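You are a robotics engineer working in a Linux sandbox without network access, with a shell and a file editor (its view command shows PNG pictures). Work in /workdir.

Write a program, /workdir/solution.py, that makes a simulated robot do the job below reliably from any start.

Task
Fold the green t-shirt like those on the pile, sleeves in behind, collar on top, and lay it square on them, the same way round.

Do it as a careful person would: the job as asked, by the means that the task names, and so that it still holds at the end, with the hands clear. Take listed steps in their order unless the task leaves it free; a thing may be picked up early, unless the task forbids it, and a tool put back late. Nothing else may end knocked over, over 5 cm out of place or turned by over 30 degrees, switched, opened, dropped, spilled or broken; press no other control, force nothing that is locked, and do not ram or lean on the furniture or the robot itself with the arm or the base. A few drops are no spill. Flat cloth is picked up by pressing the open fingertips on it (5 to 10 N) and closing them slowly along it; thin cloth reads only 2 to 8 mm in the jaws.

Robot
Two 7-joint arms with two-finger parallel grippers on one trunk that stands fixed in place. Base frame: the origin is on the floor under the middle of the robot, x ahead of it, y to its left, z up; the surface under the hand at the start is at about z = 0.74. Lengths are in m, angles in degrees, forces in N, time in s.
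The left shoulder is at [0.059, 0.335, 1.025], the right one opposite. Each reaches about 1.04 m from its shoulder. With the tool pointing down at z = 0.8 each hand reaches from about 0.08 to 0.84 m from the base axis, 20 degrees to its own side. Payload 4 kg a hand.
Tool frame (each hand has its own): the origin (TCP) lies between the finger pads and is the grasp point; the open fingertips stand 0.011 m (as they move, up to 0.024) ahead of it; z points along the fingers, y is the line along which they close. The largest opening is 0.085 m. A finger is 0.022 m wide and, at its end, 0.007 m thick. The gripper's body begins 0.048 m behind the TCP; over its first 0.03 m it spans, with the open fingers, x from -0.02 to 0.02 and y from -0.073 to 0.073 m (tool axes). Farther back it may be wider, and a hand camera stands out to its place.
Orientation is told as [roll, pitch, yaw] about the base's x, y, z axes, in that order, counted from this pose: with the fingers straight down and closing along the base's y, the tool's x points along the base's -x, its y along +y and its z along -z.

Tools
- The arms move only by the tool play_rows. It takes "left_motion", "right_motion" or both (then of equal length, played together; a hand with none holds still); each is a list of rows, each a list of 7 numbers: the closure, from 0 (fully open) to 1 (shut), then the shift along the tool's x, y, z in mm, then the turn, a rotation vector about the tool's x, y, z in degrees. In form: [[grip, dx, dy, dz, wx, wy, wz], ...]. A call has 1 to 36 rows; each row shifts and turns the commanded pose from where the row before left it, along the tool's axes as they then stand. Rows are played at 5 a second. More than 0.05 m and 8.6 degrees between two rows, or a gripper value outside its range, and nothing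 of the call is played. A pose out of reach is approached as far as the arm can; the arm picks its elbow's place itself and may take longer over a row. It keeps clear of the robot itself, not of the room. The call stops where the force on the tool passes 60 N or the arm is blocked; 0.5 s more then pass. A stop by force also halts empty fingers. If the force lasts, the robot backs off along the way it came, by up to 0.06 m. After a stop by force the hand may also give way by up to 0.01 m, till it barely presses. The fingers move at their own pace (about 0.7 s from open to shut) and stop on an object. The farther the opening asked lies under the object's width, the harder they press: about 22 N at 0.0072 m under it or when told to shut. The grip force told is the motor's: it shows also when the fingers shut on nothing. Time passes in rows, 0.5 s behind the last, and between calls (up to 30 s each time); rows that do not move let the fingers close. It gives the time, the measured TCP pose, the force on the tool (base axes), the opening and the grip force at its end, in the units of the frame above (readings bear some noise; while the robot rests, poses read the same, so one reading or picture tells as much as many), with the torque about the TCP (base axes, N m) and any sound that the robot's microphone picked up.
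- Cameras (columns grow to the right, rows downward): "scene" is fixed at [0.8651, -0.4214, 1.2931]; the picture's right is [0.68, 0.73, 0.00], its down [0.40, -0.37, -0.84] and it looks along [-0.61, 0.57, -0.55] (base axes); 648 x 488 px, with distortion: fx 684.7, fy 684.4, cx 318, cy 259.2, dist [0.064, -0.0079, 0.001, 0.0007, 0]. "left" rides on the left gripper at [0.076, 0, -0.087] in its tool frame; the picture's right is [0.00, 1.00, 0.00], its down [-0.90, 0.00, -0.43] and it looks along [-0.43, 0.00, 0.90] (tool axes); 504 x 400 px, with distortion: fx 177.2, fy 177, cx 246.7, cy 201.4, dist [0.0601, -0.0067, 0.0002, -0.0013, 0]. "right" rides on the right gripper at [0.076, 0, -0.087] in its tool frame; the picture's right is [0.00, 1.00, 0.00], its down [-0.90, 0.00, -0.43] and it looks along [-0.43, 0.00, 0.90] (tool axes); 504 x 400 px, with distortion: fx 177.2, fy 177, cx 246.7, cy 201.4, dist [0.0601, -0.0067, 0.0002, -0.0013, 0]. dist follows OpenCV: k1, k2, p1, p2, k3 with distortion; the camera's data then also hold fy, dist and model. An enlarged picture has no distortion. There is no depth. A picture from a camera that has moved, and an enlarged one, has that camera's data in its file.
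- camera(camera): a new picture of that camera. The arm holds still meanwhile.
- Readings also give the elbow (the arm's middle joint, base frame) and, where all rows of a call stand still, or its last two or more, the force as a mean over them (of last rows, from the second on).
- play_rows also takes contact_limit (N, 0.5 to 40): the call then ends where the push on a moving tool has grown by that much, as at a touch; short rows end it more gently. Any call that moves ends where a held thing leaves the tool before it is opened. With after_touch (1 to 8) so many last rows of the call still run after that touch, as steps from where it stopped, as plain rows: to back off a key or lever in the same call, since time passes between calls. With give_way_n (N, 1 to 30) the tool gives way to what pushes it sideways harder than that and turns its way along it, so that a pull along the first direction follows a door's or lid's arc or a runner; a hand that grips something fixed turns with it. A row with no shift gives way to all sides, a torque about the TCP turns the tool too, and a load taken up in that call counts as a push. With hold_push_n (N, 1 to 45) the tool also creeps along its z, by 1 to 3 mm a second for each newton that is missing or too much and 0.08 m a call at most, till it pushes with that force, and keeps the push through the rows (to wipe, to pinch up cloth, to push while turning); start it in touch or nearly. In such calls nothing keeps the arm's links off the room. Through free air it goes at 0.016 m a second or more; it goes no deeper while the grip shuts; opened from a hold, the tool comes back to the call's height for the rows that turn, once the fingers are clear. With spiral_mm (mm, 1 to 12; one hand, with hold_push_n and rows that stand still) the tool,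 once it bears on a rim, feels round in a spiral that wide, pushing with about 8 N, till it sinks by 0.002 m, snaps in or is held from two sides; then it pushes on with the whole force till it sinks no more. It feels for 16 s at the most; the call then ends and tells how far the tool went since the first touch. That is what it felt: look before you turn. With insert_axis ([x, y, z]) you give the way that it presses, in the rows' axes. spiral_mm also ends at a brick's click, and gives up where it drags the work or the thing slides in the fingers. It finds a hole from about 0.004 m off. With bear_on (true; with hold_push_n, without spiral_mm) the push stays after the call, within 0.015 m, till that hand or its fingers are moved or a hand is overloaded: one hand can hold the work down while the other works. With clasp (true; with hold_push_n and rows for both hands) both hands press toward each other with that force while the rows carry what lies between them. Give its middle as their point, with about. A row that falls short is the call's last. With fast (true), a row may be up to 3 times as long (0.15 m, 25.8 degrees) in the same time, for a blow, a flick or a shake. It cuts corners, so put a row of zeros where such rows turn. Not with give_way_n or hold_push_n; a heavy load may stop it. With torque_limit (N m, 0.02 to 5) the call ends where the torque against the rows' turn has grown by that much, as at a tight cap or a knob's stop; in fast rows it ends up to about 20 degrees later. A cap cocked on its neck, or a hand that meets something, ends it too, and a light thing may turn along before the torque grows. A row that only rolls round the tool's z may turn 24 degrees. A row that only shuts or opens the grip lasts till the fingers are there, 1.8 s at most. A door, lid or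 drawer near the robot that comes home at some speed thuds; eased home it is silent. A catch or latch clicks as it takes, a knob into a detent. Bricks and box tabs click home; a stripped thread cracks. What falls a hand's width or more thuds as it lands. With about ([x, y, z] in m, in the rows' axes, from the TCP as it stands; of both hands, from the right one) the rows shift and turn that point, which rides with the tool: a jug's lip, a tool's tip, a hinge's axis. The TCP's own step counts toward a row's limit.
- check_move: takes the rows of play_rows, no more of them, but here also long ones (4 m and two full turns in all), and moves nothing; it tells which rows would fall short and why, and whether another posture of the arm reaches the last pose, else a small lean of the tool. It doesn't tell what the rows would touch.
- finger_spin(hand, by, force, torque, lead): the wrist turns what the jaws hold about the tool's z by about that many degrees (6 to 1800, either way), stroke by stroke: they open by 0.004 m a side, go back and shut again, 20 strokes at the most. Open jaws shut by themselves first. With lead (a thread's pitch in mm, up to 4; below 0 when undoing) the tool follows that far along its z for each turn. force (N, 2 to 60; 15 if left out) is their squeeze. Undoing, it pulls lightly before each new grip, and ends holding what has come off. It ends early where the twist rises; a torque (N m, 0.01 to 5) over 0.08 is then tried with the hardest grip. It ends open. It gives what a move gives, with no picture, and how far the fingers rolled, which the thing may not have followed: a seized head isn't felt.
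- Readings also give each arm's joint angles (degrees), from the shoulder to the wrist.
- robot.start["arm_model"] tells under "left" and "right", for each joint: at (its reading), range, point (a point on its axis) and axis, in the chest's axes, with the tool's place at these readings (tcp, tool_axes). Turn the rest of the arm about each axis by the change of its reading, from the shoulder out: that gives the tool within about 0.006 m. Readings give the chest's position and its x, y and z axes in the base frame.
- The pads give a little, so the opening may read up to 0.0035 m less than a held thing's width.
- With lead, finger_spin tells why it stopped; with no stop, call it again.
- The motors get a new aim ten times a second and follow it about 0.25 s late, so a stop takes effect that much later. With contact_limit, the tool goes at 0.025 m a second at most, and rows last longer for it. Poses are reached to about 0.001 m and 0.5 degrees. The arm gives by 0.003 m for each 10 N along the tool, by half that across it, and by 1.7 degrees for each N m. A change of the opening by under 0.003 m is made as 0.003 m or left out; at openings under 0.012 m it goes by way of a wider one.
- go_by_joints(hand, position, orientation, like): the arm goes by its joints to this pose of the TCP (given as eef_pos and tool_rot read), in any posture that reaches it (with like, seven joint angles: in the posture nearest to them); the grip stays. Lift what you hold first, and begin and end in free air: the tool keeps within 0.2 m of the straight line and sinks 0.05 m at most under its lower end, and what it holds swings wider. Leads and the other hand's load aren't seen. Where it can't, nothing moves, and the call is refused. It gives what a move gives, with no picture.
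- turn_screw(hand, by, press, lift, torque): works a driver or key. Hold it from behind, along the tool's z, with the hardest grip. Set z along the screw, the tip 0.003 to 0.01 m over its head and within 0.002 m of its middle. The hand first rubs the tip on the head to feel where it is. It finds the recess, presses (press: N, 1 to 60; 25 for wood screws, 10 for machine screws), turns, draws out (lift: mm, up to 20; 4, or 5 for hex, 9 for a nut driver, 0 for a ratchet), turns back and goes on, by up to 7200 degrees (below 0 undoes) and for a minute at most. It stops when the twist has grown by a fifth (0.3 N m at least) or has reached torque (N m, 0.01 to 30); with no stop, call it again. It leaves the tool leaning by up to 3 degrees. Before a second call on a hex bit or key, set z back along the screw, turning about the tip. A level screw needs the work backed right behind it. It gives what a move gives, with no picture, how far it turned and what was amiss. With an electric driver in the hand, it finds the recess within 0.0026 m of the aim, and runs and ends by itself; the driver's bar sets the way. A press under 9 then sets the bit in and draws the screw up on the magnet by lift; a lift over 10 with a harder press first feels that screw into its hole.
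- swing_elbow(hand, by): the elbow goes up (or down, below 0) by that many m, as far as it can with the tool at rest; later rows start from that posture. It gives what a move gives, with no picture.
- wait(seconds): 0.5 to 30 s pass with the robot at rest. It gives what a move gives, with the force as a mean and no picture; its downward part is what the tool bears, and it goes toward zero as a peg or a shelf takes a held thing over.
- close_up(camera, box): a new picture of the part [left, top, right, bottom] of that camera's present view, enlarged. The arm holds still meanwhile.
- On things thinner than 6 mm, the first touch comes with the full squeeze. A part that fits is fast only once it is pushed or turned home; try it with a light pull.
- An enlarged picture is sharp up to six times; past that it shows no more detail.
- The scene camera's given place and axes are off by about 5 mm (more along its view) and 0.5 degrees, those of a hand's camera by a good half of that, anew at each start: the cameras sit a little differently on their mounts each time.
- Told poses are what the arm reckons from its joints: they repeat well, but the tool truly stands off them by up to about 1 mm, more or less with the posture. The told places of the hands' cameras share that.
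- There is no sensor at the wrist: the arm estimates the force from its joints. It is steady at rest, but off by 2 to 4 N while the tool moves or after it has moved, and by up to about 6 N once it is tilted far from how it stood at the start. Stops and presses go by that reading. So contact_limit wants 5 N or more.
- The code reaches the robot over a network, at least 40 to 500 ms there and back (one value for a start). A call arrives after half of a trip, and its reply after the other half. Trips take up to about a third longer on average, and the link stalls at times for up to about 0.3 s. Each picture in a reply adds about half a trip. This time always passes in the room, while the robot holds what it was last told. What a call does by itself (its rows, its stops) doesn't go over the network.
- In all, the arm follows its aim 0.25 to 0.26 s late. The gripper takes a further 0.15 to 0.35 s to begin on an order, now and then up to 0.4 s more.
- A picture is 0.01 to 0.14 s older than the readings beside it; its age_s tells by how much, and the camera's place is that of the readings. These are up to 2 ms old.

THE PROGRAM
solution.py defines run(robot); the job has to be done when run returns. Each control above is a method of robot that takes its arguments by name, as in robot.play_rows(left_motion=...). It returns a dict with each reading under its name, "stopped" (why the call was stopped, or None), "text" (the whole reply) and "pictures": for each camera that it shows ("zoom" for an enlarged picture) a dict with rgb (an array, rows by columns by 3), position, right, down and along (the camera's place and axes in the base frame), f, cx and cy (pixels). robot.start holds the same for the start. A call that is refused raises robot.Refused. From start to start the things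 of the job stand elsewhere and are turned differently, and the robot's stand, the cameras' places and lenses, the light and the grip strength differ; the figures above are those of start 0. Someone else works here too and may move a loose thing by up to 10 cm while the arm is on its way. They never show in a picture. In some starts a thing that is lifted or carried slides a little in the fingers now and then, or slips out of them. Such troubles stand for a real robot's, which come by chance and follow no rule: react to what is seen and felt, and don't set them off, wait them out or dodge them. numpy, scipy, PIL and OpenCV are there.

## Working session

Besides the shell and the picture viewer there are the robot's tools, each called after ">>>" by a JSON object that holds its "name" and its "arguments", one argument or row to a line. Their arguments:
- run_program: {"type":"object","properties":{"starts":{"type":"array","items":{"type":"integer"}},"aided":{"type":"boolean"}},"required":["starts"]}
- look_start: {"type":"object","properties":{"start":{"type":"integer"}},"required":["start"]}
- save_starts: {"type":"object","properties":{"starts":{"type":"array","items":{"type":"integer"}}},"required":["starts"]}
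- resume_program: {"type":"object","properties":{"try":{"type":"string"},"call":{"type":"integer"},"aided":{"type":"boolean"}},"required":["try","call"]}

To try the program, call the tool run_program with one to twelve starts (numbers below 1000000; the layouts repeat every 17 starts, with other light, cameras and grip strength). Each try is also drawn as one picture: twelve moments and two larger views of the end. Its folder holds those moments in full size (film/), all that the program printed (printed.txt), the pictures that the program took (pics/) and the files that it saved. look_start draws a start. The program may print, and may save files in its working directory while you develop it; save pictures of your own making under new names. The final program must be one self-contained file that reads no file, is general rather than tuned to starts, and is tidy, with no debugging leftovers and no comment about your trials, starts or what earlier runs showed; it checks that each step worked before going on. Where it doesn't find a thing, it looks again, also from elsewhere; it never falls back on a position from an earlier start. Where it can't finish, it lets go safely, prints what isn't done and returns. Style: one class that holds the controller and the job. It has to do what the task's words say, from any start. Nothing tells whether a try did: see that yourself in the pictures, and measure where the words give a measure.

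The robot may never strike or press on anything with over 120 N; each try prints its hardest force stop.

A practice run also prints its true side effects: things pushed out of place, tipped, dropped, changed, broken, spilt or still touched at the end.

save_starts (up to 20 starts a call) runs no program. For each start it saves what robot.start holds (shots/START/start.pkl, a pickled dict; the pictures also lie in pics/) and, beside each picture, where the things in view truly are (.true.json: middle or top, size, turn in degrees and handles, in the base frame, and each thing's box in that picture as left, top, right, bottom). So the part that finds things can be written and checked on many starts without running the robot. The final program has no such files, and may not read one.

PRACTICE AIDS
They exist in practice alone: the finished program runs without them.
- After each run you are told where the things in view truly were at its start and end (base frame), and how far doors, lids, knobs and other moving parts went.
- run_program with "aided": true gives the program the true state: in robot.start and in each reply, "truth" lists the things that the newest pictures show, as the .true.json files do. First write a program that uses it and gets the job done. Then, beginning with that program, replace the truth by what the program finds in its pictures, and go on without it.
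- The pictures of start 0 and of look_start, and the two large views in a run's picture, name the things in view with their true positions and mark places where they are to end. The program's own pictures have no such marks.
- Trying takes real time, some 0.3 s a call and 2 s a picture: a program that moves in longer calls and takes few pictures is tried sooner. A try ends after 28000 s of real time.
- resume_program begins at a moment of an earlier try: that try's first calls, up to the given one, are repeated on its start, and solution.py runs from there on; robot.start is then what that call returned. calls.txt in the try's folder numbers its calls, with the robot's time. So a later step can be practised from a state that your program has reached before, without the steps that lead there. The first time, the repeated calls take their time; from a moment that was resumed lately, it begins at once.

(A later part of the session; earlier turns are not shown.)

View /workdir/pics/o.png

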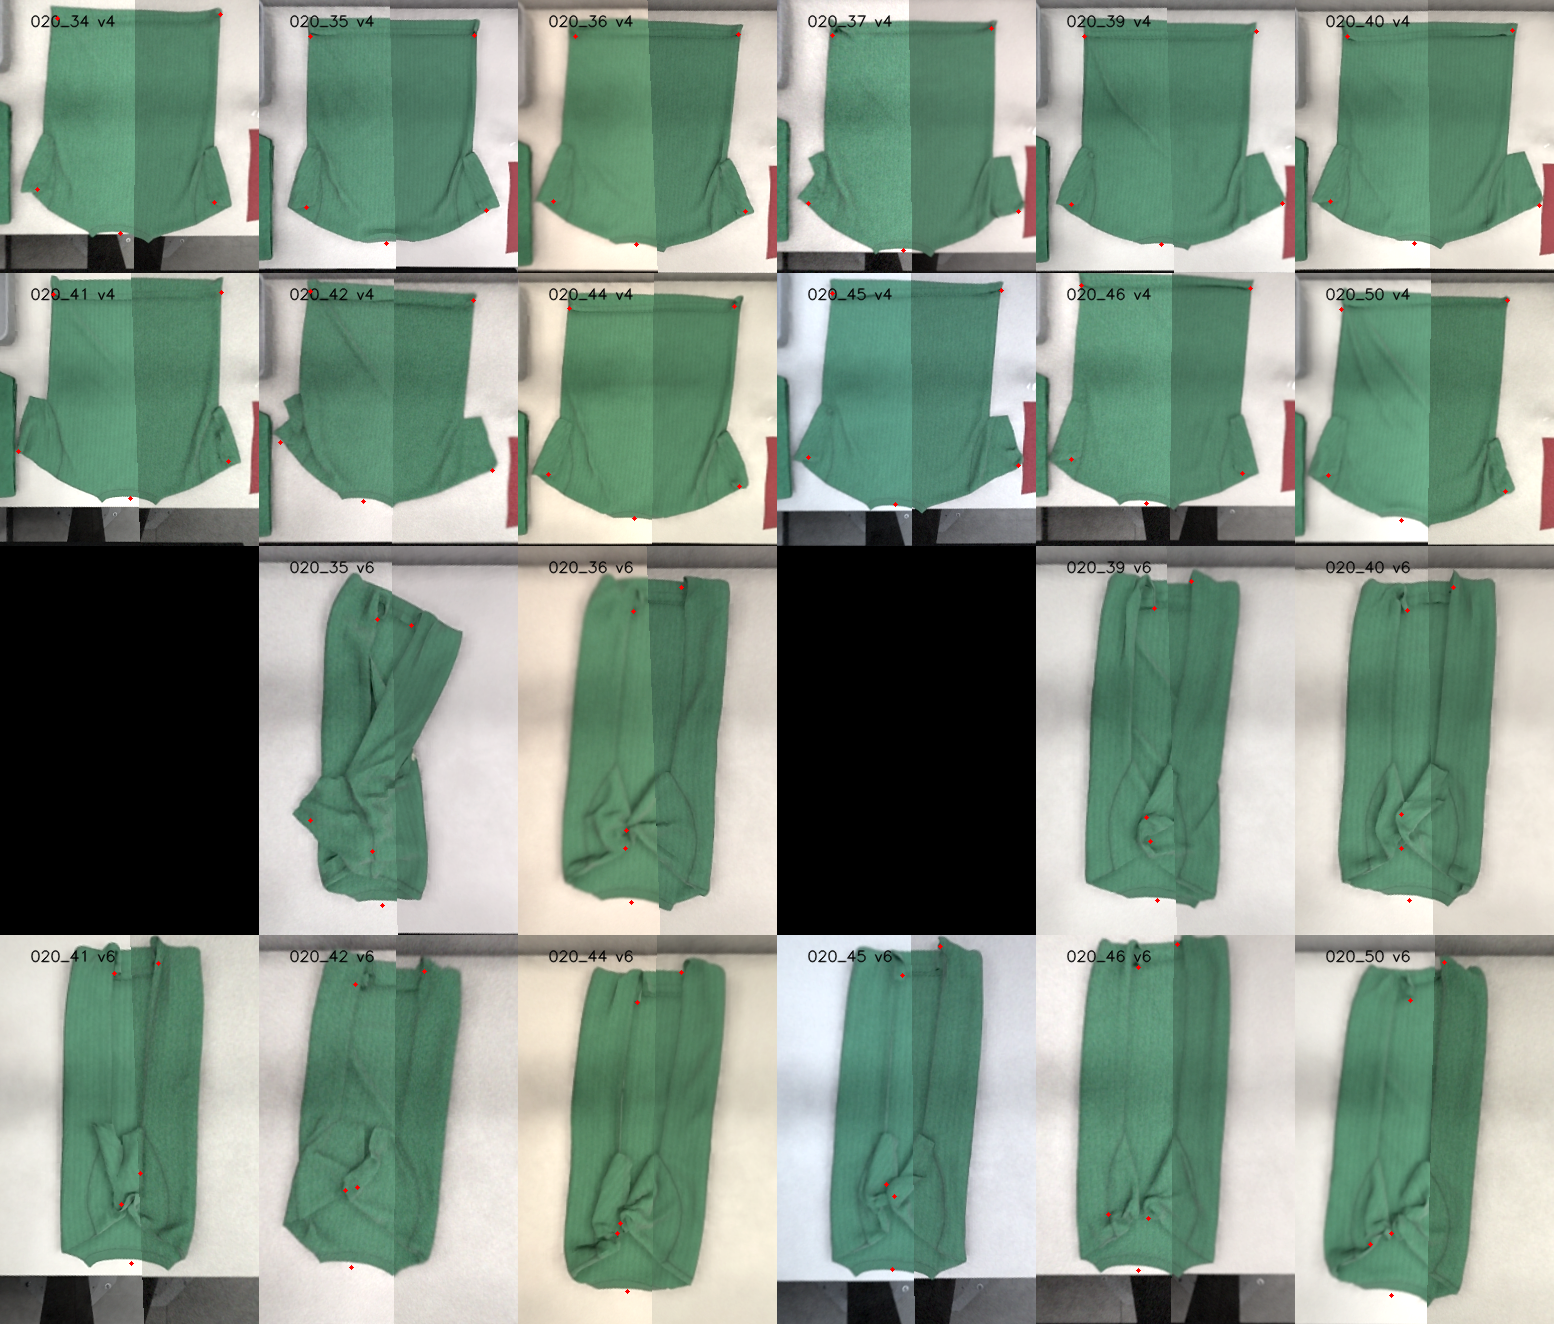

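View /workdir/pics/f.png

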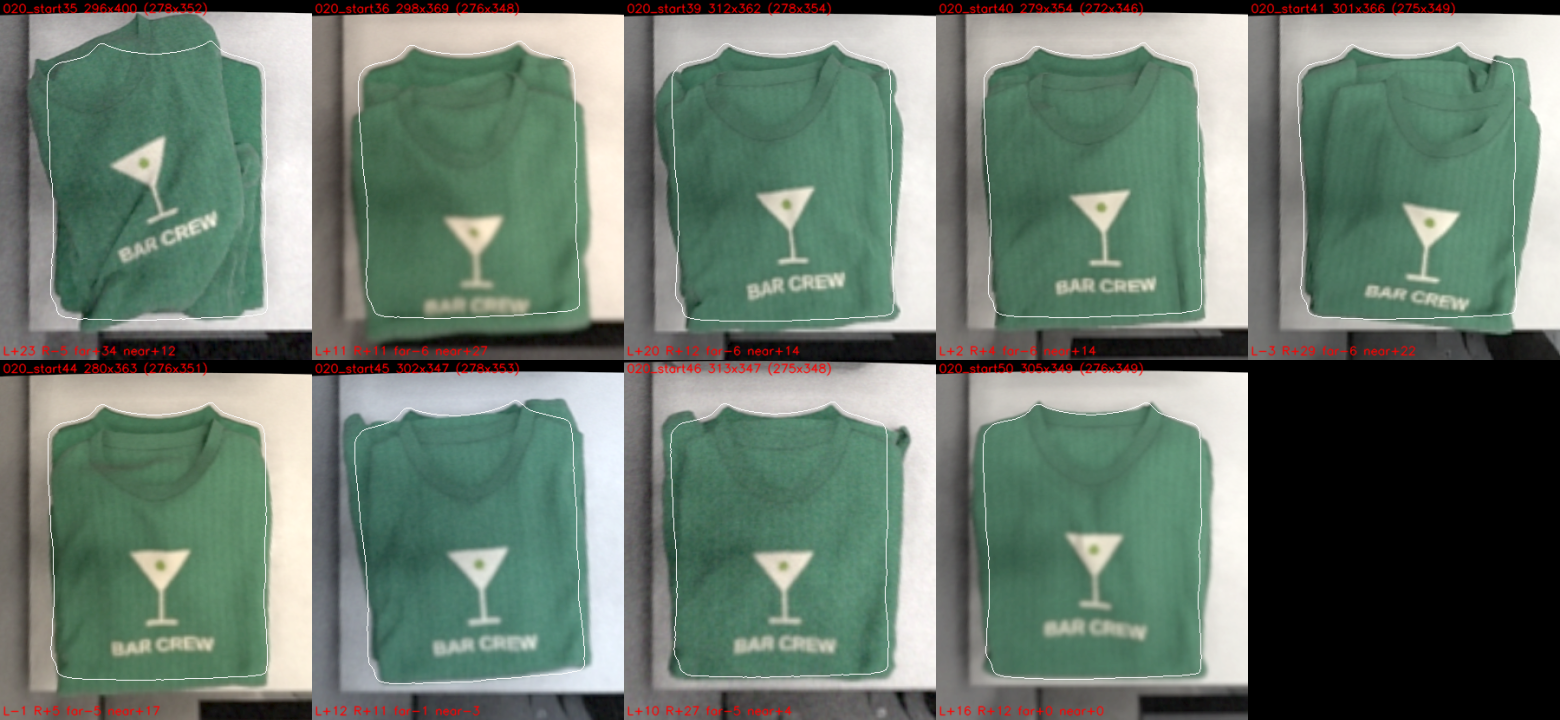

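```bash
cd /workdir && cat src/main.py
```

```text
"""Fold a t-shirt with two arms and lay it square on the pile.

The shirt is hung from its hem corners and turned half round in two quarter turns, spread out
face down, folded at both sides and at the hem, and turned over on to the pile by its last fold.
"""
from contextlib import suppress

import cv2
import numpy as np
from scipy.spatial.transform import Rotation

HANDS = ("left", "right")
SIDE = {"left": 1.0, "right": -1.0}
SHOULDER = {hand: np.array([0.059, 0.335 * SIDE[hand], 1.025]) for hand in HANDS}
UPPER_ARM, FOREARM, WRIST_TO_TIP, TCP_TO_TIP = 0.421, 0.314, 0.334, 0.024
TOOL_DOWN = np.diag([-1.0, 1.0, -1.0])
FULL_OPENING = 0.085

TABLE = 0.74
LOOK_HEIGHT = 1.146
TURN_X, NEAREST_X = 0.61, 0.248
CELL = 0.002
GRID_X, GRID_Y = np.meshgrid(np.arange(0.1, 1.1, CELL), np.arange(-0.7, 0.8, CELL), indexing="ij")

SHIRT_LENGTH, HEM_SPAN, SLEEVE_SPAN = 0.645, 0.455, 0.58
P = dict(fl0=35, fl1=10, nl0=20, nl1=30, back=0.28, wl=0.3, fs=60, ns=35, el=0.3, hl=50, dip=0.01, pitch=8, arch=0.55, gap=0.17, roll=38, depth=0.042, over=0.04, end=0.005)


class ShirtFolder:
    """A pose is [x, y, z, yaw, lean_x, lean_y, grip]: the place of the shut fingertips, the turn
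    about the vertical, the way and the degrees that the tool points off the vertical, the closure.
    A step that goes wrong raises RuntimeError."""

    def __init__(self, robot):
        self.robot = robot
        self.state = robot.start
        self.aim = {hand: self.measured(hand) for hand in HANDS}

    # ------------------------------------------------------------------ geometry

    @staticmethod
    def unit(degrees):
        return np.array([np.cos(np.radians(degrees)), np.sin(np.radians(degrees))])

    @staticmethod
    def bearing(vector):
        return np.degrees(np.arctan2(vector[1], vector[0]))

    @staticmethod
    def wrapped(degrees, period=360):
        return (degrees + period / 2) % period - period / 2

    @staticmethod
    def axes(pose):
        lean = Rotation.from_rotvec([pose[5], -pose[4], 0.0], degrees=True)
        return (lean * Rotation.from_euler("z", pose[3], degrees=True)).as_matrix() @ TOOL_DOWN

    def slant(self, axes, yaw_near):
        """The yaw and lean of a pose with these tool axes."""
        along = axes[:, 2]
        lean = np.degrees(np.arccos(np.clip(-along[2], -1, 1))) * self.unit(self.bearing(along))
        upright = Rotation.from_rotvec([-lean[1], lean[0], 0.0], degrees=True).as_matrix() @ axes
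        return np.array([yaw_near + self.wrapped(self.bearing(-upright[:, 0]) - yaw_near), *lean])

    def turned(self, vector, degrees):
        cos, sin = self.unit(degrees)
        return np.array([cos * vector[0] - sin * vector[1], sin * vector[0] + cos * vector[1]])

    # ------------------------------------------------------------------ arms

    def tool(self, hand):
        turn = Rotation.from_euler("xyz", self.state[hand + "_tool_rot"], degrees=True)
        return np.array(self.state[hand + "_eef_pos"], float), turn.as_matrix() @ TOOL_DOWN

    def measured(self, hand):
        tcp, axes = self.tool(hand)
        yaw = self.bearing(tcp - SHOULDER[hand]) + SIDE[hand] * (180 - self.state[hand + "_joint angles"][6])
        opening = self.state[hand + "_grip_width"]
        return np.array([*(tcp + TCP_TO_TIP * axes[:, 2]), *self.slant(axes, yaw),
                         1.0 if opening < 0.02 else self.closure(opening)])

    @staticmethod
    def closure(opening):
        return max(0.0, 1 - opening / FULL_OPENING)

    def pose(self, hand, xy, z, yaw=None, lean=(0, 0), grip=None):
        now = self.aim[hand]
        return np.array([xy[0], xy[1], z, now[3] if yaw is None else yaw, *lean, now[6] if grip is None else grip])

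    def within_reach(self, hand, pose, toward=None):
        """The pose with its lean changed as far as the arm needs to get there."""
        way = self.unit(self.bearing(pose[:3] - SHOULDER[hand]) if toward is None else toward)
        extra = np.arange(-30, 90.0, 0.5)
        leans = pose[4:6] + extra[:, None] * way
        tilt = np.radians(np.linalg.norm(leans, axis=1, keepdims=True)) + 1e-9
        along = np.hstack([np.radians(leans) / tilt * np.sin(tilt), -np.cos(tilt)])
        wrist = pose[:3] - WRIST_TO_TIP * along - SHOULDER[hand]
        span = np.linalg.norm(wrist, axis=1)
        bend = np.arccos(np.clip((FOREARM ** 2 + span ** 2 - UPPER_ARM ** 2) / (2 * FOREARM * span), -1, 1))
        rise = np.arcsin(wrist[:, 2] / span) - bend
        level = wrist[:, :2] / np.linalg.norm(wrist[:, :2], axis=1, keepdims=True)
        forearm = np.column_stack([level * np.cos(rise)[:, None], np.sin(rise)])
        wrist_angle = np.degrees(np.arccos(np.clip((forearm * along).sum(axis=1), -1, 1)))
        miss = np.abs(span - np.clip(span, 0.28, 0.718)) + np.maximum(wrist_angle - 100, 0) / 200
        return np.array([*pose[:4], *leans[np.argmin(miss + 1e-5 * np.abs(extra))], pose[6]])

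    def track(self, start, goal, step, least):
        """Evenly spaced poses from start to goal, as few as the limits of a row allow."""
        shares = np.linspace(0, 1, 25)
        dense = {hand: np.array([self.within_reach(hand, start[hand] + share * (goal[hand] - start[hand]))
                                 for share in shares]) for hand in goal}
        effort = np.full(len(shares) - 1, 1e-6)
        for poses in dense.values():
            change = np.diff(poses, axis=0)
            effort = np.maximum(effort, np.linalg.norm(change[:, :3], axis=1) / step)
            effort = np.maximum(effort, np.linalg.norm(change[:, 3:6], axis=1) / 8.0)
        spent = np.r_[0, np.cumsum(effort)]
        marks = np.linspace(0, spent[-1], max(least, int(np.ceil(spent[-1]))) + 1)[1:]
        return [{hand: np.array([np.interp(mark, spent, column) for column in dense[hand].T]) for hand in goal}
                for mark in marks]

    def rows(self, hand, poses):
        tcp, axes = self.tool(hand)
        rows = []
        for pose in poses:
            wanted = self.axes(pose)
            shift = axes.T @ (pose[:3] - TCP_TO_TIP * wanted[:, 2] - tcp)
            turn = Rotation.from_matrix(axes.T @ wanted).as_rotvec(degrees=True)
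            shift *= 0.0495 / max(np.linalg.norm(shift), 0.0495)
            turn *= 8.5 / max(np.linalg.norm(turn), 8.5)
            rows.append([float(np.clip(pose[6], 0, 1)), *(1000 * shift).tolist(), *turn.tolist()])
            tcp, axes = tcp + axes @ shift, axes @ Rotation.from_rotvec(turn, degrees=True).as_matrix()
        return rows

    def move(self, *ways, **options):
        """Go through the ways. Each holds a pose per hand, and maybe 'step' (m a row) or 'rows'."""
        hands = [hand for hand in HANDS if any(hand in way for way in ways)]
        goal = {hand: self.aim[hand] for hand in hands}
        path = []
        for way in ways:
            start, goal = goal, {hand: way.get(hand, goal[hand]) for hand in hands}
            path += self.track(start, goal, way.get("step", 0.045), way.get("rows", 1))
        for first in range(0, len(path), 36):
            part = path[first:first + 36]
            motions = {hand + "_motion": self.rows(hand, [poses[hand] for poses in part]) for hand in hands}
            self.state = self.robot.play_rows(**motions, **options)
            short = max(np.linalg.norm(self.measured(hand)[:3] - part[-1][hand][:3]) for hand in hands)
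            if options or self.state["stopped"] or short > 0.02:
                for hand in hands:
                    self.aim[hand] = np.r_[self.measured(hand)[:6], part[-1][hand][6]]
                if not options:
                    raise RuntimeError(self.state["stopped"] or "an arm fell short of its way")
                return
        self.aim.update(goal)

    def joints(self, hand, pose, swing):
        """The joint angles for a pose, with the elbow swung outward from its highest place by that angle."""
        mirror = np.diag([1.0, SIDE[hand], 1.0])
        tool = mirror @ self.axes(pose) @ mirror
        wrist = mirror @ (pose[:3] - SHOULDER[hand]) - WRIST_TO_TIP * tool[:, 2]
        span = np.linalg.norm(wrist)
        lift = np.arccos(np.clip((UPPER_ARM ** 2 + span ** 2 - FOREARM ** 2) / (2 * UPPER_ARM * span), -1, 1))
        hinge = np.cross([0, 0, 1], wrist)
        hinge = Rotation.from_rotvec(-swing * wrist / span, degrees=True).apply(hinge / np.linalg.norm(hinge))
        upper = Rotation.from_rotvec(-lift * hinge).apply(wrist / span)
        shoulder = Rotation.from_matrix(np.column_stack([np.cross(hinge, upper), hinge, upper]))
        elbow = np.degrees(np.arccos(np.clip(upper @ (wrist - UPPER_ARM * upper) / FOREARM, -1, 1)))
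        hand_turn = (shoulder * Rotation.from_euler("y", elbow, degrees=True)).inv() * Rotation.from_matrix(tool)
        first, last = (turn.as_euler("ZYZ", degrees=True) for turn in (shoulder, hand_turn))
        return np.r_[-first[0], first[1:], elbow, last[:2], self.wrapped(last[2] + 180)]

    def set_elbow(self, hand, swing=5):
        """Rows let the posture drift; this puts it right while the hand stays in free air."""
        pose = self.within_reach(hand, self.aim[hand])
        like = self.joints(hand, pose, swing)
        if np.abs(like - self.state[hand + "_joint angles"]).max() > 20:
            axes = self.axes(pose)
            with suppress(self.robot.Refused):
                self.state = self.robot.go_by_joints(
                    hand=hand, position=(pose[:3] - TCP_TO_TIP * axes[:, 2]).tolist(), like=like.tolist(),
                    orientation=Rotation.from_matrix(axes @ TOOL_DOWN).as_euler("xyz", degrees=True).tolist())

    def shifted(self, hands, by=(0, 0, 0), grip=None, **pace):
        """A way that takes the hands on by the same shift."""
        way = {hand: self.aim[hand] + np.r_[by, 0, 0, 0, 0] for hand in hands}
        if grip is not None:
            for pose in way.values():
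                pose[6] = grip
        return {**way, **pace}

    def pair(self, centre, z, turn, span, yaws, **pace):
        """A way with the hands a span apart, their line turned from the left-right one."""
        half = self.unit(90 + turn) * span / 2
        return {**{hand: self.pose(hand, np.add(centre, SIDE[hand] * half), z, yaws[hand] + turn) for hand in HANDS},
                **pace}

    # ------------------------------------------------------------------ handling cloth

    def grasp(self, hand, xy, closing, opening, lean=0.0, yaw=None, toward=None, dip=0.0):
        """The pose with both open fingertips on the table round xy, closing along that bearing.
        The finger at that bearing stands lower than the other by the dip."""
        outward = self.bearing(xy - SHOULDER[hand][:2]) if toward is None else toward
        toward = outward + self.wrapped(closing + 90 - outward, 180)
        camera_up = toward + 180 * SIDE[hand]
        yaw = camera_up if yaw is None else yaw + self.wrapped(camera_up - yaw, 180)
        lean = lean * self.unit(toward) - np.degrees(np.arcsin(dip / opening)) * self.unit(closing)
        pose = self.pose(hand, xy, TABLE, yaw, lean, self.closure(opening))
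        pose = self.within_reach(hand, pose, toward)
        tilt = np.radians(np.linalg.norm(pose[4:6]))
        pose[:3] += 0.010 * np.r_[np.sin(tilt) * self.unit(toward), np.sin(tilt)]
        return pose

    @staticmethod
    def above(grasps, height, **pace):
        return {**{hand: pose + [0, 0, height, 0, 0, 0, 0] for hand, pose in grasps.items()}, **pace}

    def pinch(self, grasps, sweeps=None, clearance=0.006, push=7):
        """Press the open fingertips on the cloth and close them, shifting each hand by its sweep."""
        self.move(self.above(grasps, 0.05), self.above(grasps, clearance, step=0.025))
        shut = self.shifted(grasps, grip=1.0, rows=3)
        for hand, sweep in (sweeps or {}).items():
            shut[hand][:2] += sweep
        self.move(self.shifted(grasps, rows=3), shut, hold_push_n=push)
        self.check_hold(grasps)

    def check_hold(self, hands):
        for hand in hands:
            if self.state[hand + "_grip_width"] < 0.001:
                raise RuntimeError(f"the {hand} hand holds no cloth")

    def let_go(self, onward=(0, 0), rise=0.01):
        """Open the fingers and brush the cloth that stood between them over."""
        grip = self.closure(0.035)
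        self.move(self.shifted(HANDS, grip=grip), self.shifted(HANDS, (*onward, rise), grip, step=0.015),
                  self.shifted(HANDS, (*onward, 0.08), grip, step=0.03))

    def turn_flap(self, marks, outward, ends, rise, arch, slanted=False):
        """Carry the pinched flap over the fold line, which passes through each hand's mark, while
        each hand turns to its end's yaw and lean. It comes down steeply, or else slanted."""
        ways = []
        for share in np.linspace(0, 1, 11)[1:]:
            done = (1 - np.cos(np.pi * share)) / 2
            way = {"step": 0.035}
            for hand in HANDS:
                pose = self.aim[hand]
                radius = (pose[:2] - marks[hand]) @ outward
                lift = rise * share + arch * radius * np.sin(np.pi * (done if slanted else share))
                way[hand] = pose + np.r_[-2 * radius * done * outward, lift, done * (ends[hand] - pose[3:6]), 0]
            ways.append(way)
        self.move(*ways)
        self.check_hold(HANDS)
        self.let_go(-0.025 * outward)

    # ------------------------------------------------------------------ eyes

    def picture(self, hand):
        return self.robot.camera(camera=hand)["pictures"][hand]

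    @staticmethod
    def top_view(pictures, z):
        """The plane at height z seen from above, in colours relative to the table's white.
        Each cell comes from the nearest camera that sees it past the fingers; unseen ones are 0."""
        view = np.zeros(GRID_X.shape + (3,), np.float32)
        nearest = np.full(GRID_X.shape, np.inf)
        for picture in pictures:
            rgb = cv2.GaussianBlur(np.asarray(picture["rgb"], np.float32), (0, 0), 0.8)
            brightness = rgb.sum(axis=2)
            rgb /= np.median(rgb[brightness >= np.percentile(brightness, 85)], axis=0)
            rays = np.dstack([GRID_X, GRID_Y, np.full_like(GRID_X, z)]) - picture["position"]
            depth = np.maximum(rays @ picture["along"], 1e-3)
            x, y = rays @ picture["right"] / depth, rays @ picture["down"] / depth
            k1, k2, p1, p2, k3 = picture.get("dist", np.zeros(5))
            r2 = np.minimum(x * x + y * y, 4.0)
            scale = 1 + k1 * r2 + k2 * r2 ** 2 + k3 * r2 ** 3
            across = picture["f"] * (x * scale + 2 * p1 * x * y + p2 * (r2 + 2 * x * x))
            down = picture.get("fy", picture["f"]) * (y * scale + p1 * (r2 + 2 * y * y) + 2 * p2 * x * y)
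            column, row = across + picture["cx"], down + picture["cy"]
            seen = (column > 1) & (column < rgb.shape[1] - 2) & (row > 1) & (row < rgb.shape[0] - 2)
            seen &= (r2 < 3.6) & (down < 0.6 * np.abs(across))
< truncated lines 281-344 >
...:]
        if len(found) < 2:
            raise RuntimeError("the shirt and the pile are not both in sight")
        shirt, pile = sorted(found, key=lambda mask: GRID_Y[mask].mean())
        centre = self.points(shirt).mean(axis=0)
        self.pile_at = self.points(pile).mean(axis=0)
        covered = cv2.dilate(shirt.astype(np.uint8), np.ones((9, 9), np.uint8)) > 0
        bare = (view.min(axis=2) > 0.55) & (view.min(axis=2) > 0.8 * view.max(axis=2))
        lane = np.abs(GRID_Y[0] - centre[1]) < 0.2
        off_table = ((bare | shirt)[:, lane].mean(axis=1) < 0.5) & (GRID_X[:, 0] < centre[0])
        edge = GRID_X[off_table, 0].max(initial=GRID_X.min())
        self.collar_x = max(edge, 0.265)
        self.middle_x = max(edge + 0.26, 0.53)
        clutter = (~bare & ~covered & view.any(axis=2)).astype(np.uint8)
        clutter = cv2.morphologyEx(clutter, cv2.MORPH_OPEN, np.ones((7, 7), np.uint8)) > 0
        band = (GRID_X > self.collar_x + 0.06) & (GRID_X < self.collar_x + 0.25)
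        left = np.percentile(GRID_Y[pile], 0.5)
        right = GRID_Y[clutter & band & (GRID_Y < centre[1])].max(initial=left - SLEEVE_SPAN - 0.1)
        self.room = (right, left)
        self.middle_y = min((left + right) / 2 - 0.015, left - SLEEVE_SPAN / 2 - 0.045)
        return self.points(shirt)

    def quarter_turn(self, shirt):
        """Hang the shirt from its hem corners and set it down with the hem toward the left."""
        corners = {hand: self.corner(shirt, (1, SIDE[hand])) for hand in HANDS}
        turn = self.bearing(corners["left"] - corners["right"]) - 90
        spots = {hand: corners[hand] - 0.014 * self.unit(turn) - 0.02 * SIDE[hand] * self.unit(turn + 90)
                 for hand in HANDS}
        yaws = {"left": 270, "right": -90}
        grasps = {hand: self.grasp(hand, spots[hand], turn, 0.045, yaw=yaws[hand]) for hand in HANDS}
        self.move(self.above(grasps, 0.15))
        self.pinch(grasps)
        centre, top = (spots["left"] + spots["right"]) / 2, TABLE + SHIRT_LENGTH + 0.01
        x, y, span = self.middle_x, max(-0.13, self.room[0] + 0.17), HEM_SPAN - 0.02
        self.move(self.shifted(HANDS, (0, 0, 0.05), step=0.02),
                  self.pair((TURN_X, centre[1]), 1.08, 0, span - 0.01, yaws),
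                  *[self.pair((TURN_X, centre[1] + share * (y - centre[1])), top, -90 * share, span, yaws)
                    for share in np.linspace(0, 1, 7)])
        self.check_hold(HANDS)
        ways = [self.pair((x, y + shift), TABLE + height, -90, span, yaws)
                for shift, height in ((-0.03, 0.55), (0.0, 0.2), (0.18, 0.025), (0.21, 0.012))]
        for way in ways[2:]:
            way["right"][4:6] = 15 * self.unit(55)
        self.move(*ways)
        self.let_go()
        return x, y + 0.1

    def spread(self, heap):
        """Take the hem corners with the other hands, turn on, and lay the shirt out with its collar near."""
        corners = {"left": self.corner(heap, (-0.7, 1)), "right": self.corner(heap, (0.7, 1))}
        grasps = {"left": self.grasp("left", corners["left"] + (0.015, -0.014), 15, 0.045, yaw=285),
                  "right": self.grasp("right", corners["right"] + (-0.016, -0.014), 145, 0.045)}
        yaws = {hand: grasps[hand][3] - 90 for hand in HANDS}
        self.move({"left": self.pose("left", (grasps["left"][0], grasps["left"][1] + 0.1), 0.95, 200),
                   "right": self.pose("right", (0.65, grasps["right"][1] - 0.2), 0.95, -120)}, self.above(grasps, 0.1))
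        self.pinch(grasps)
        top, span = TABLE + SHIRT_LENGTH + 0.015, np.linalg.norm(self.aim["left"][:2] - self.aim["right"][:2]) + 0.005
        high, start = np.array([TURN_X, 0.03]), np.array([NEAREST_X, self.middle_y])
        self.move(self.shifted(HANDS, (0, 0, 0.05), step=0.02), self.pair(high, 1.08, 90, span - 0.01, yaws),
                  *[self.pair(high + share * ((0.5, self.middle_y) - high), top, 90 - 90 * share, span - 0.01, yaws)
                    for share in np.linspace(0, 1, 7)],
                  self.pair(start + (0.05, 0), top, 0, span, yaws, step=0.035), self.pair(start, top, 0, span, yaws, rows=4))
        self.check_hold(HANDS)
        hem = self.collar_x + 0.625
        self.move(*[self.pair((x, self.middle_y), TABLE + height, 0, span, yaws)
                    for x, height in ((NEAREST_X + 0.03, 0.595), (hem - 0.31, 0.3), (hem - 0.045, 0.04), (hem, 0.015))])
        self.check_hold(HANDS)
        self.let_go()

    def measure_side(self, shirt, far, shift):
        """The shirt's middle line, which lies that far left of the shape's, and where to pinch one side."""
        collar, side = shirt[:, 0].min(), SIDE[far]
        middle, along, width = self.sides(shirt, collar + 0.32, collar + 0.54)
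        across = self.turned(along, 90)
        hem = self.edge_at(shirt, middle, along, side * (width / 2 - 0.025))
        hem = middle + (hem - 0.022) * along + side * (width / 2 - 0.022) * across
        tip = self.corner(shirt[shirt[:, 0] < collar + 0.25], side * across - 0.45 * along)
        limit = self.room[1] - 0.055 if far == "left" else self.room[0] + 0.042
        aside = (tip - middle) @ across - side * max(0.026, side * (tip[1] - limit))
        sleeve = middle + (0.032 - self.edge_at(shirt, middle, -along, -aside)) * along + aside * across
        return {"middle": middle + shift * across, "along": along, "width": width, "hem": hem, "sleeve": sleeve}

    def fold_side(self, far, shape, width):
        """Fold the side of the hand `far` in: that hand takes the hem corner, the other the sleeve."""
        near, side = HANDS[far == "left"], SIDE[far]
        outward, askew = self.turned(shape["along"], 90 * side), 50 * side
        closing = {far: self.bearing(outward), near: self.bearing(outward) + askew}
        held, openings = {far: shape["hem"], near: shape["sleeve"]}, {far: 0.036, near: 0.042}
        sweeps = {hand: -openings[hand] / 2 * self.unit(closing[hand]) for hand in HANDS}
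        crossing = np.interp(side * held[near][1], (0.12, 0.42), (0, 1))
        leans = {far: P["fl0"] + P["fl1"] * crossing, near: P["nl0"] + P["nl1"] * crossing}
        grasps = {hand: self.grasp(hand, held[hand] - sweeps[hand], closing[hand], openings[hand], leans[hand])
                  for hand in HANDS}
        waiting = grasps[near] + np.r_[-P["back"] * outward, 0.1, 0, 0, 0, 0]
        waiting[4:6] *= P["wl"]
        self.move({**self.above(grasps, 0.1), near: waiting})
        self.set_elbow(far, P["fs"])
        self.set_elbow(near, P["ns"])
        self.move(self.above(grasps, 0.06))
        self.pinch(grasps, sweeps, push=9)
        marks = {far: shape["middle"] + width / 2 * outward, near: shape["middle"] + (width / 2 + 0.005) * outward}
        ends = {far: self.aim[far][3:6], near: np.r_[self.aim[near][3] - 2 * askew, P["el"] * self.aim[near][4:6]]}
        self.turn_flap(marks, outward, ends, 0.012, 0.65)
        self.move({far: self.pose(far, (0.7, self.middle_y + 0.2 * side), 0.95),
                   near: self.pose(near, (0.42, self.middle_y - 0.15 * side), 0.9)})

    def fold_hem(self, strip, length):
        """Fold the hem of the narrow strip up toward the collar."""
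        middle, along, _ = self.sides(strip, strip[:, 0].min() + 0.08, strip[:, 0].max() - 0.06)
        inside = min(self.edge_at(strip, middle, along, aside) for aside in np.linspace(-0.08, 0.08, 9)) - 0.026
        grasps, sweeps, askew = {}, {}, {}
        for hand in HANDS:
            held = middle + inside * along + 0.075 * SIDE[hand] * self.turned(along, 90)
            depth = self.edge_at(strip, middle, along, 0.1 * SIDE[hand]) - inside
            for askew[hand] in SIDE[hand] * np.arange(15, 60, 5):
                closing = self.bearing(along) + askew[hand]
                opening = min((depth + 0.012) / self.unit(askew[hand])[0], 0.075)
                sweeps[hand] = -opening / 2 * self.unit(closing)
                grasps[hand] = self.grasp(hand, held - sweeps[hand], closing, opening, toward=closing - 90 * SIDE[hand],
                                          dip=P["dip"])
                if np.linalg.norm(grasps[hand][4:6]) < P["hl"]:
                    break
        self.move(self.above(grasps, 0.12))
        self.pinch(grasps, sweeps, 0.012, push=9)
        mark = middle + (((strip - middle) @ along).min() + length + 0.004) * along
        ends = {hand: np.array([80 * SIDE[hand], -8, -38 * SIDE[hand]]) for hand in HANDS}
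        self.turn_flap({hand: mark for hand in HANDS}, along, ends, 0.018, P["arch"], slanted=True)

    def outline(self, mask):
        """A folded shirt's centre, direction, length and width."""
        points = self.points(mask)
        near, far = points[:, 0].min(), points[:, 0].max()
        middle, along, width = self.sides(points, near + 0.04, far - 0.07)
        reach = (points - middle) @ along
        near, far = np.percentile(reach, 0.5) - CELL, reach.max()
        return {"centre": middle + (near + far) / 2 * along, "along": along, "length": far - near, "width": width}

    def print_centre(self, view, mask):
        """The middle of the light print on a shirt, or None where none shows."""
        inside = cv2.erode(mask.astype(np.uint8), np.ones((15, 15), np.uint8)) > 0
        light = inside & (view[..., 0] > 0.2 + np.median(view[mask, 0]))
        return self.points(light).mean(axis=0) if light.sum() * CELL ** 2 > 0.0005 else None

    def picture_over(self, xy):
        self.move({"left": self.pose("left", (xy[0] - 0.045, xy[1]), LOOK_HEIGHT, 180, grip=1.0)})
        return self.picture("left")

    def measure_pile(self):
        """The pile's outline, and its height from how its print shifts between two places of the camera."""
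        pictures, marks = [], []
        for aside in (-0.12, 0.0):
            pictures.append(self.picture_over(self.pile_at + (0, aside)))
            view = self.top_view(pictures[-1:], TABLE)
            mask = self.garment_at(view, self.pile_at + (0, 0.05))
            self.pile_at = self.points(mask).mean(axis=0)
            marks.append(self.print_centre(view, mask))
        if marks[0] is None or marks[1] is None:
            raise RuntimeError("the top of the pile is not in sight")
        base = np.subtract(pictures[1]["position"], pictures[0]["position"])[:2]
        shift = (marks[0] - marks[1]) @ base / (base @ base)
        top = TABLE + (pictures[1]["position"][2] - TABLE) * shift / (1 + shift)
        pile = self.outline(self.garment_at(self.top_view(pictures[-1:], top - 0.006), self.pile_at))
        return {**pile, "top": top}

    def carrying(self, centre, z, turn, dip=0, **pace):
        """A way with both hands on the fold. They keep their roll against it, so that it stays
        straight, and pitch about it as far as the right arm needs to get there."""
        way = self.pair(centre, z, turn, P["gap"], {"left": 90, "right": -90}, **pace)
        for pitch in range(0, 90, 2):
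            axes = {hand: Rotation.from_euler("ZY", (turn, dip - share * pitch), degrees=True).as_matrix()
                    @ self.axes([0, 0, 0, way[hand][3] - turn, 0, roll])
                    for hand, share, roll in (("left", 0.35, 0), ("right", 1, P["roll"]))}
            if np.linalg.norm(way["right"][:3] - WRIST_TO_TIP * axes["right"][:, 2] - SHOULDER["right"]) < 0.716:
                break
        for hand in HANDS:
            way[hand][3:6] = self.slant(axes[hand], way[hand][3])
        return way

    def edge_at(self, points, middle, along, aside):
        """How far the shape reaches along that direction, in a lane that far left of its middle."""
        lane = np.abs((points - middle) @ self.turned(along, 90) - aside) < 0.012
        if not lane.any():
            raise RuntimeError("the shirt has not the shape it should have")
        return ((points[lane] - middle) @ along).max()

    def stack(self, mask, pile):
        """Lift the folded shirt by its fold and lay it on the pile, collar first."""
        packet, depth = self.outline(mask), P["depth"]
        along, turn = packet["along"], self.bearing(packet["along"])
        reach = min(self.edge_at(self.points(mask), packet["centre"], along, side * P["gap"] / 2) for side in (1, -1))
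        held, hang = packet["centre"] + (reach - depth) * along, packet["length"] / 2 + reach - 0.008
        sweep = -(depth + 0.018) / 2 * along
        way = self.carrying(held - sweep, TABLE + 0.005, turn, P["pitch"])
        grasps = {hand: np.r_[way[hand][:6], self.closure(depth + 0.018)] for hand in HANDS}
        self.move({hand: grasps[hand] + [0, 0.08 * SIDE[hand], 0.15, 0, 0, 0, 0] for hand in HANDS})
        self.pinch(grasps, {hand: sweep for hand in HANDS}, clearance=0.012)
        top = pile["top"]
        high = top + hang + 0.035
        self.move(self.carrying(held, TABLE + 0.05, turn, step=0.015),
                  *[self.carrying(held - back * along, z, turn)
                    for back, z in ((0.085, TABLE + 0.2), (0.19, TABLE + hang), (0.19, high))])
        self.check_hold(HANDS)
        along, turn = pile["along"], self.bearing(pile["along"])
        end = pile["centre"] - ((hang + 0.037) / 2 - 0.037 + P["end"]) * along
        beyond = end + (hang + P["over"]) * along
        self.move(self.carrying((beyond[0] - 0.15, beyond[1] - 0.22), high, turn, step=0.03),
                  self.carrying(beyond - 0.02 * along, high, turn, step=0.025), self.carrying(beyond, high, turn, rows=3))
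        self.check_hold(HANDS)
        self.move(*[self.carrying(end + (share * hang + 0.015) * along, top + share * hang + 0.018, turn, step=0.025)
                    for share in np.linspace(0.95, 0.1, 6)], self.carrying(end, top + 0.02, turn, step=0.015))
        self.let_go(-0.035 * along, 0.004)
        self.move({"left": self.pose("left", pile["centre"], 1.0), "right": self.pose("right", (0.45, -0.1), 1.0)})

    def look_at_shirt(self, xy=None, z=TABLE + 0.006):
        xy = (self.collar_x + 0.3, self.middle_y) if xy is None else xy
        view = self.top_view(self.survey(xy), z)
        view[GRID_Y > self.room[1] - 0.004] = 0
        return self.garment_at(view, xy)

    def work(self):
        shirt = self.find_things()
        heap_at = self.quarter_turn(shirt)
        self.spread(self.points(self.look_at_shirt(heap_at)))
        width = 0.276
        shape = self.measure_side(self.points(self.look_at_shirt()), "left", 0)
        self.fold_side("left", shape, width)
        shape = self.measure_side(self.points(self.look_at_shirt()), "right", (shape["width"] - width) / 4)
        self.fold_side("right", shape, width)
        self.fold_hem(self.points(self.look_at_shirt()), 0.335)
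        packet = self.look_at_shirt((self.collar_x + 0.2, self.middle_y), TABLE + 0.015)
        pile = self.measure_pile()
        self.stack(packet, pile)
        view = self.top_view([self.picture_over(pile["centre"])], pile["top"] + 0.018)
        return self.outline(self.garment_at(view, pile["centre"]))


def run(robot):
    ShirtFolder(robot).work()
```

```bash
cd /workdir && cat dev/log.py && ls && ls tries 2>/dev/null | tail -20; cat dev/final.py; cat dev/stages.py
```

```text
import pickle, time, traceback, functools
T0 = time.time()
LOG = open("log.txt", "w", buffering=1)
def say(*a):
    print(*a, file=LOG)
def short(v):
    if isinstance(v, dict): return {k: short(x) for k, x in v.items()}
    if isinstance(v, (np.ndarray, list, tuple)) and np.size(v) < 12: return np.round(np.asarray(v, float), 3).tolist()
    if isinstance(v, (float, np.floating)): return round(float(v), 3)
    return v if not isinstance(v, np.ndarray) else v.shape

class Logged(ShirtFolder):
    views = 0
    calls = 0
    stage = ""
    def move(self, *ways, **options):
        import inspect
        who = inspect.stack()[1].function
        try:
            return super().move(*ways, **options)
        finally:
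            s = self.state
            say("%s t=%.1f real=%.0f" % (who, s["time"], time.time() - T0), (s["stopped"] or "")[:150], [l[:200] for l in s["text"].split("\n") if "reach" in l or "sound" in l or "clear" in l] or "")
            for h in HANDS:
                m = self.measured(h)
                say("    ", h[0].upper(), np.round(m[:3], 3), np.round(m[3:6]).astype(int), "F", s[h + "_contact_force"], "w%.4f" % s[h + "_grip_width"], np.round(s[h + "_joint angles"]).astype(int))
            if who in ("stack", "turn_flap") and s["left_grip_width"] < 0.02:
                self.robot.camera(camera="scene")
    def picture(self, hand):
        r = self.robot.camera(camera=hand)
        if hand == "left": self.views += 1
        pickle.dump({"pic": r["pictures"][hand], "truth": r.get("truth")}, open("v%d_%s.pkl" % (self.views, hand), "wb"))
        tr = r.get("truth") or []
        self.true = {t["name"]: t for t in (tr["things"] if isinstance(tr, dict) else tr)}
        t = self.true.get("green t-shirt")
        if t and hand == "left": say("  view", self.views, "own", t["own_corners"], "neck", t["neck"], "mid", t["centre"], "top", t["top_z"])
        return r["pictures"][hand]
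for name in ("find_things", "measure_side", "outline", "measure_pile"):
    def wrap(name):
        def f(self, *a, **k):
            r = getattr(ShirtFolder, name)(self, *a, **k)
            say("  ==", name, short(r))
            return r
        return f
    if hasattr(ShirtFolder, name): setattr(Logged, name, wrap(name))
def inspect_result(k):
    c = k.pile_at
    for i, dy in enumerate((-0.07, 0.05)):
        k.move({"left": k.pose("left", (c[0] - 0.045, c[1] + dy), 1.10, 180, grip=1.0)})
        u = 247 + dy * 177 / 0.4 * FLIP
        r = k.robot.close_up(camera="left", box=[int(u - 110), 20, int(u + 110), 230])
        pickle.dump({"pic": r["pictures"]["zoom"]}, open("stereo%d.pkl" % i, "wb"))
    k.move({"left": k.pose("left", (c[0], c[1] + 0.03), 1.14), "right": k.pose("right", (c[0], c[1] - 0.32), 0.95, -90, (0, 30), 1.0)},
           {"right": k.pose("right", (c[0], c[1] - 0.3), 0.8, -90, (0, 65), 1.0)})
    r = k.robot.close_up(camera="right", box=[117, 10, 387, 170])
    pickle.dump({"pic": r["pictures"]["zoom"]}, open("side.pkl", "wb"))
FLIP = 1
def run(robot):
    k = Logged(robot)
    try:
        k.work()
    except Exception:
        say(traceback.format_exc()); print(traceback.format_exc()[-400:])
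        k.robot.camera(camera="scene")
        return
    inspect_result(k)

dev
pics
runs
shots
solution.py
src
start0
"""final.py RUN [RUN..]: last picture over the pile, with the bare pile's outline (white) from the picture before."""
import sys; sys.path[:0]=['/workdir/dev','/workdir/src']
from view import *
import glob, json, os, re
def pics(run):
    out=[]
    for f in sorted(glob.glob(f'{run}/pics/*_left.json')):
        j=json.load(open(f)); j=j.get('camera',j)
        p={k:(np.array(v,float) if isinstance(v,list) else v) for k,v in j.items()}; p['rgb']=cv2.imread(f[:-4]+'png')[...,::-1]; p['name']=os.path.basename(f)
        out.append(p)
    return out
def mask(im):
    im=cv2.GaussianBlur(im.astype('f4'),(0,0),1.5); w=np.percentile(im.reshape(-1,3),93,axis=0); b,g,r=np.moveaxis(im/w,2,0)
    m=((g-r>0.09*(g+r+0.25))&(g>b)).astype('u1'); c,_=cv2.findContours(m,cv2.RETR_EXTERNAL,cv2.CHAIN_APPROX_NONE)
    return max(c,key=cv2.contourArea)
if __name__=='__main__':
    runs=[r for a in sys.argv[1:] for r in sorted(glob.glob(f'/workdir/runs/{a}*'))]
    ims=[]; res=0.0011
    for r in runs:
        P=[p for p in pics(r) if 'dist' in p]; last=P[-1]; c=last['position'][:2]+(-0.031,0)
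        if not glob.glob(r+'/v9_left.pkl') and glob.glob(r+'/log.txt') and 'Traceback' in open(r+'/log.txt').read(): continue
        prev=[p for p in P[:-1] if np.linalg.norm(p['position'][:2]-last['position'][:2])<0.05]
        if not prev: print(r,'no pile picture'); continue
        kw=dict(xr=(c[0]-0.23,c[0]+0.23),yr=(c[1]-0.2,c[1]+0.2),res=res,grid=False)
        a=ortho(prev[-1],0.774,**kw); b=ortho(last,0.795,**kw); ca,cb=mask(a),mask(b)
        b=np.clip((b/np.percentile(b,95))**0.7*240,0,255).astype('u1')
        cv2.drawContours(b,[ca],0,(255,255,255),1)
        (x,y),(w,h),t=cv2.minAreaRect(ca)
        if t>45: t-=90
        if t<-45: t+=90
        R=np.array([[np.cos(np.radians(t)),np.sin(np.radians(t))],[-np.sin(np.radians(t)),np.cos(np.radians(t))]])
        A=(ca[:,0]-(x,y))@R.T*res*1000; B=(cb[:,0]-(x,y))@R.T*res*1000
        d=[A[:,0].min()-B[:,0].min(),B[:,0].max()-A[:,0].max(),A[:,1].min()-B[:,1].min(),B[:,1].max()-A[:,1].max()]
        txt='L%+d R%+d far%+d near%+d'%tuple(d); txt2='%dx%d (%dx%d)'%(*np.ptp(B,axis=0),*np.ptp(A,axis=0))
        name=os.path.basename(r); print(name,txt,txt2)
        for i,s in enumerate((name+' '+txt2,txt)): cv2.putText(b,s,(3,14+i*395),0,.45,(0,0,255),1,cv2.LINE_AA)
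        ims.append(b[:415,:360])
    cols=4 if len(ims)>6 or len(ims)==4 else min(3,len(ims))
    if len(ims)>8: cols=(len(ims)+1)//2; ims=[cv2.resize(i,None,fx=260/360*6/cols if cols>4 else 1,fy=260/360*6/cols,interpolation=cv2.INTER_AREA) for i in ims]
    while len(ims)%cols: ims.append(ims[0]*0)
    cv2.imwrite('/workdir/pics/f.png',np.vstack([np.hstack(ims[k:k+cols]) for k in range(0,len(ims),cols)]))
"""stages.py RUN tag:x0:x1:halfwidth[:z] ... : one row per tag, one column per start"""
import sys; sys.path.insert(0,'/workdir/dev')
from view import *
import glob, os
runs=[os.path.basename(r) for r in sorted(glob.glob(f'/workdir/runs/{sys.argv[1]}*'))]
N=6 if len(runs)>8 else len(runs); W=min(380,1560//N); rows=[]; allruns=runs
for runs,a in [((allruns[i:i+N]+['x']*N)[:N],a) for a in sys.argv[2:] for i in range(0,len(allruns),N)]:
    t,*b=a.split(':'); b=list(map(float,b)); z=b[3] if len(b)>3 else 0.75; res=2*b[2]/W; row=[]
    for r in runs:
        f=f'/workdir/runs/{r}/{t}_left.pkl'; H=int((b[1]-b[0])/res)-1
        if not os.path.exists(f): row.append(np.zeros((H,W-1,3),'u1')); continue
        d=pickle.load(open(f,'rb')); y=d['pic']['position'][1]-0.124+0.008
        im=both(r,t,xr=b[:2],yr=(y-b[2],y+b[2]),res=res,z=z,grid=False)
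        tr=d.get('truth') or []
        for th in (tr['things'] if isinstance(tr,dict) else tr):
            if th['name']=='green t-shirt':
                for c in th['own_corners']+[th['neck']]: cv2.circle(im,(int((y+b[2]-c[1])/res),int((b[1]-c[0])/res)),2,(0,0,255),-1)
        row.append(im[:H,:W-1])
    rows.append(np.hstack(row))
cv2.imwrite('/workdir/pics/o.png',np.vstack(rows))
```

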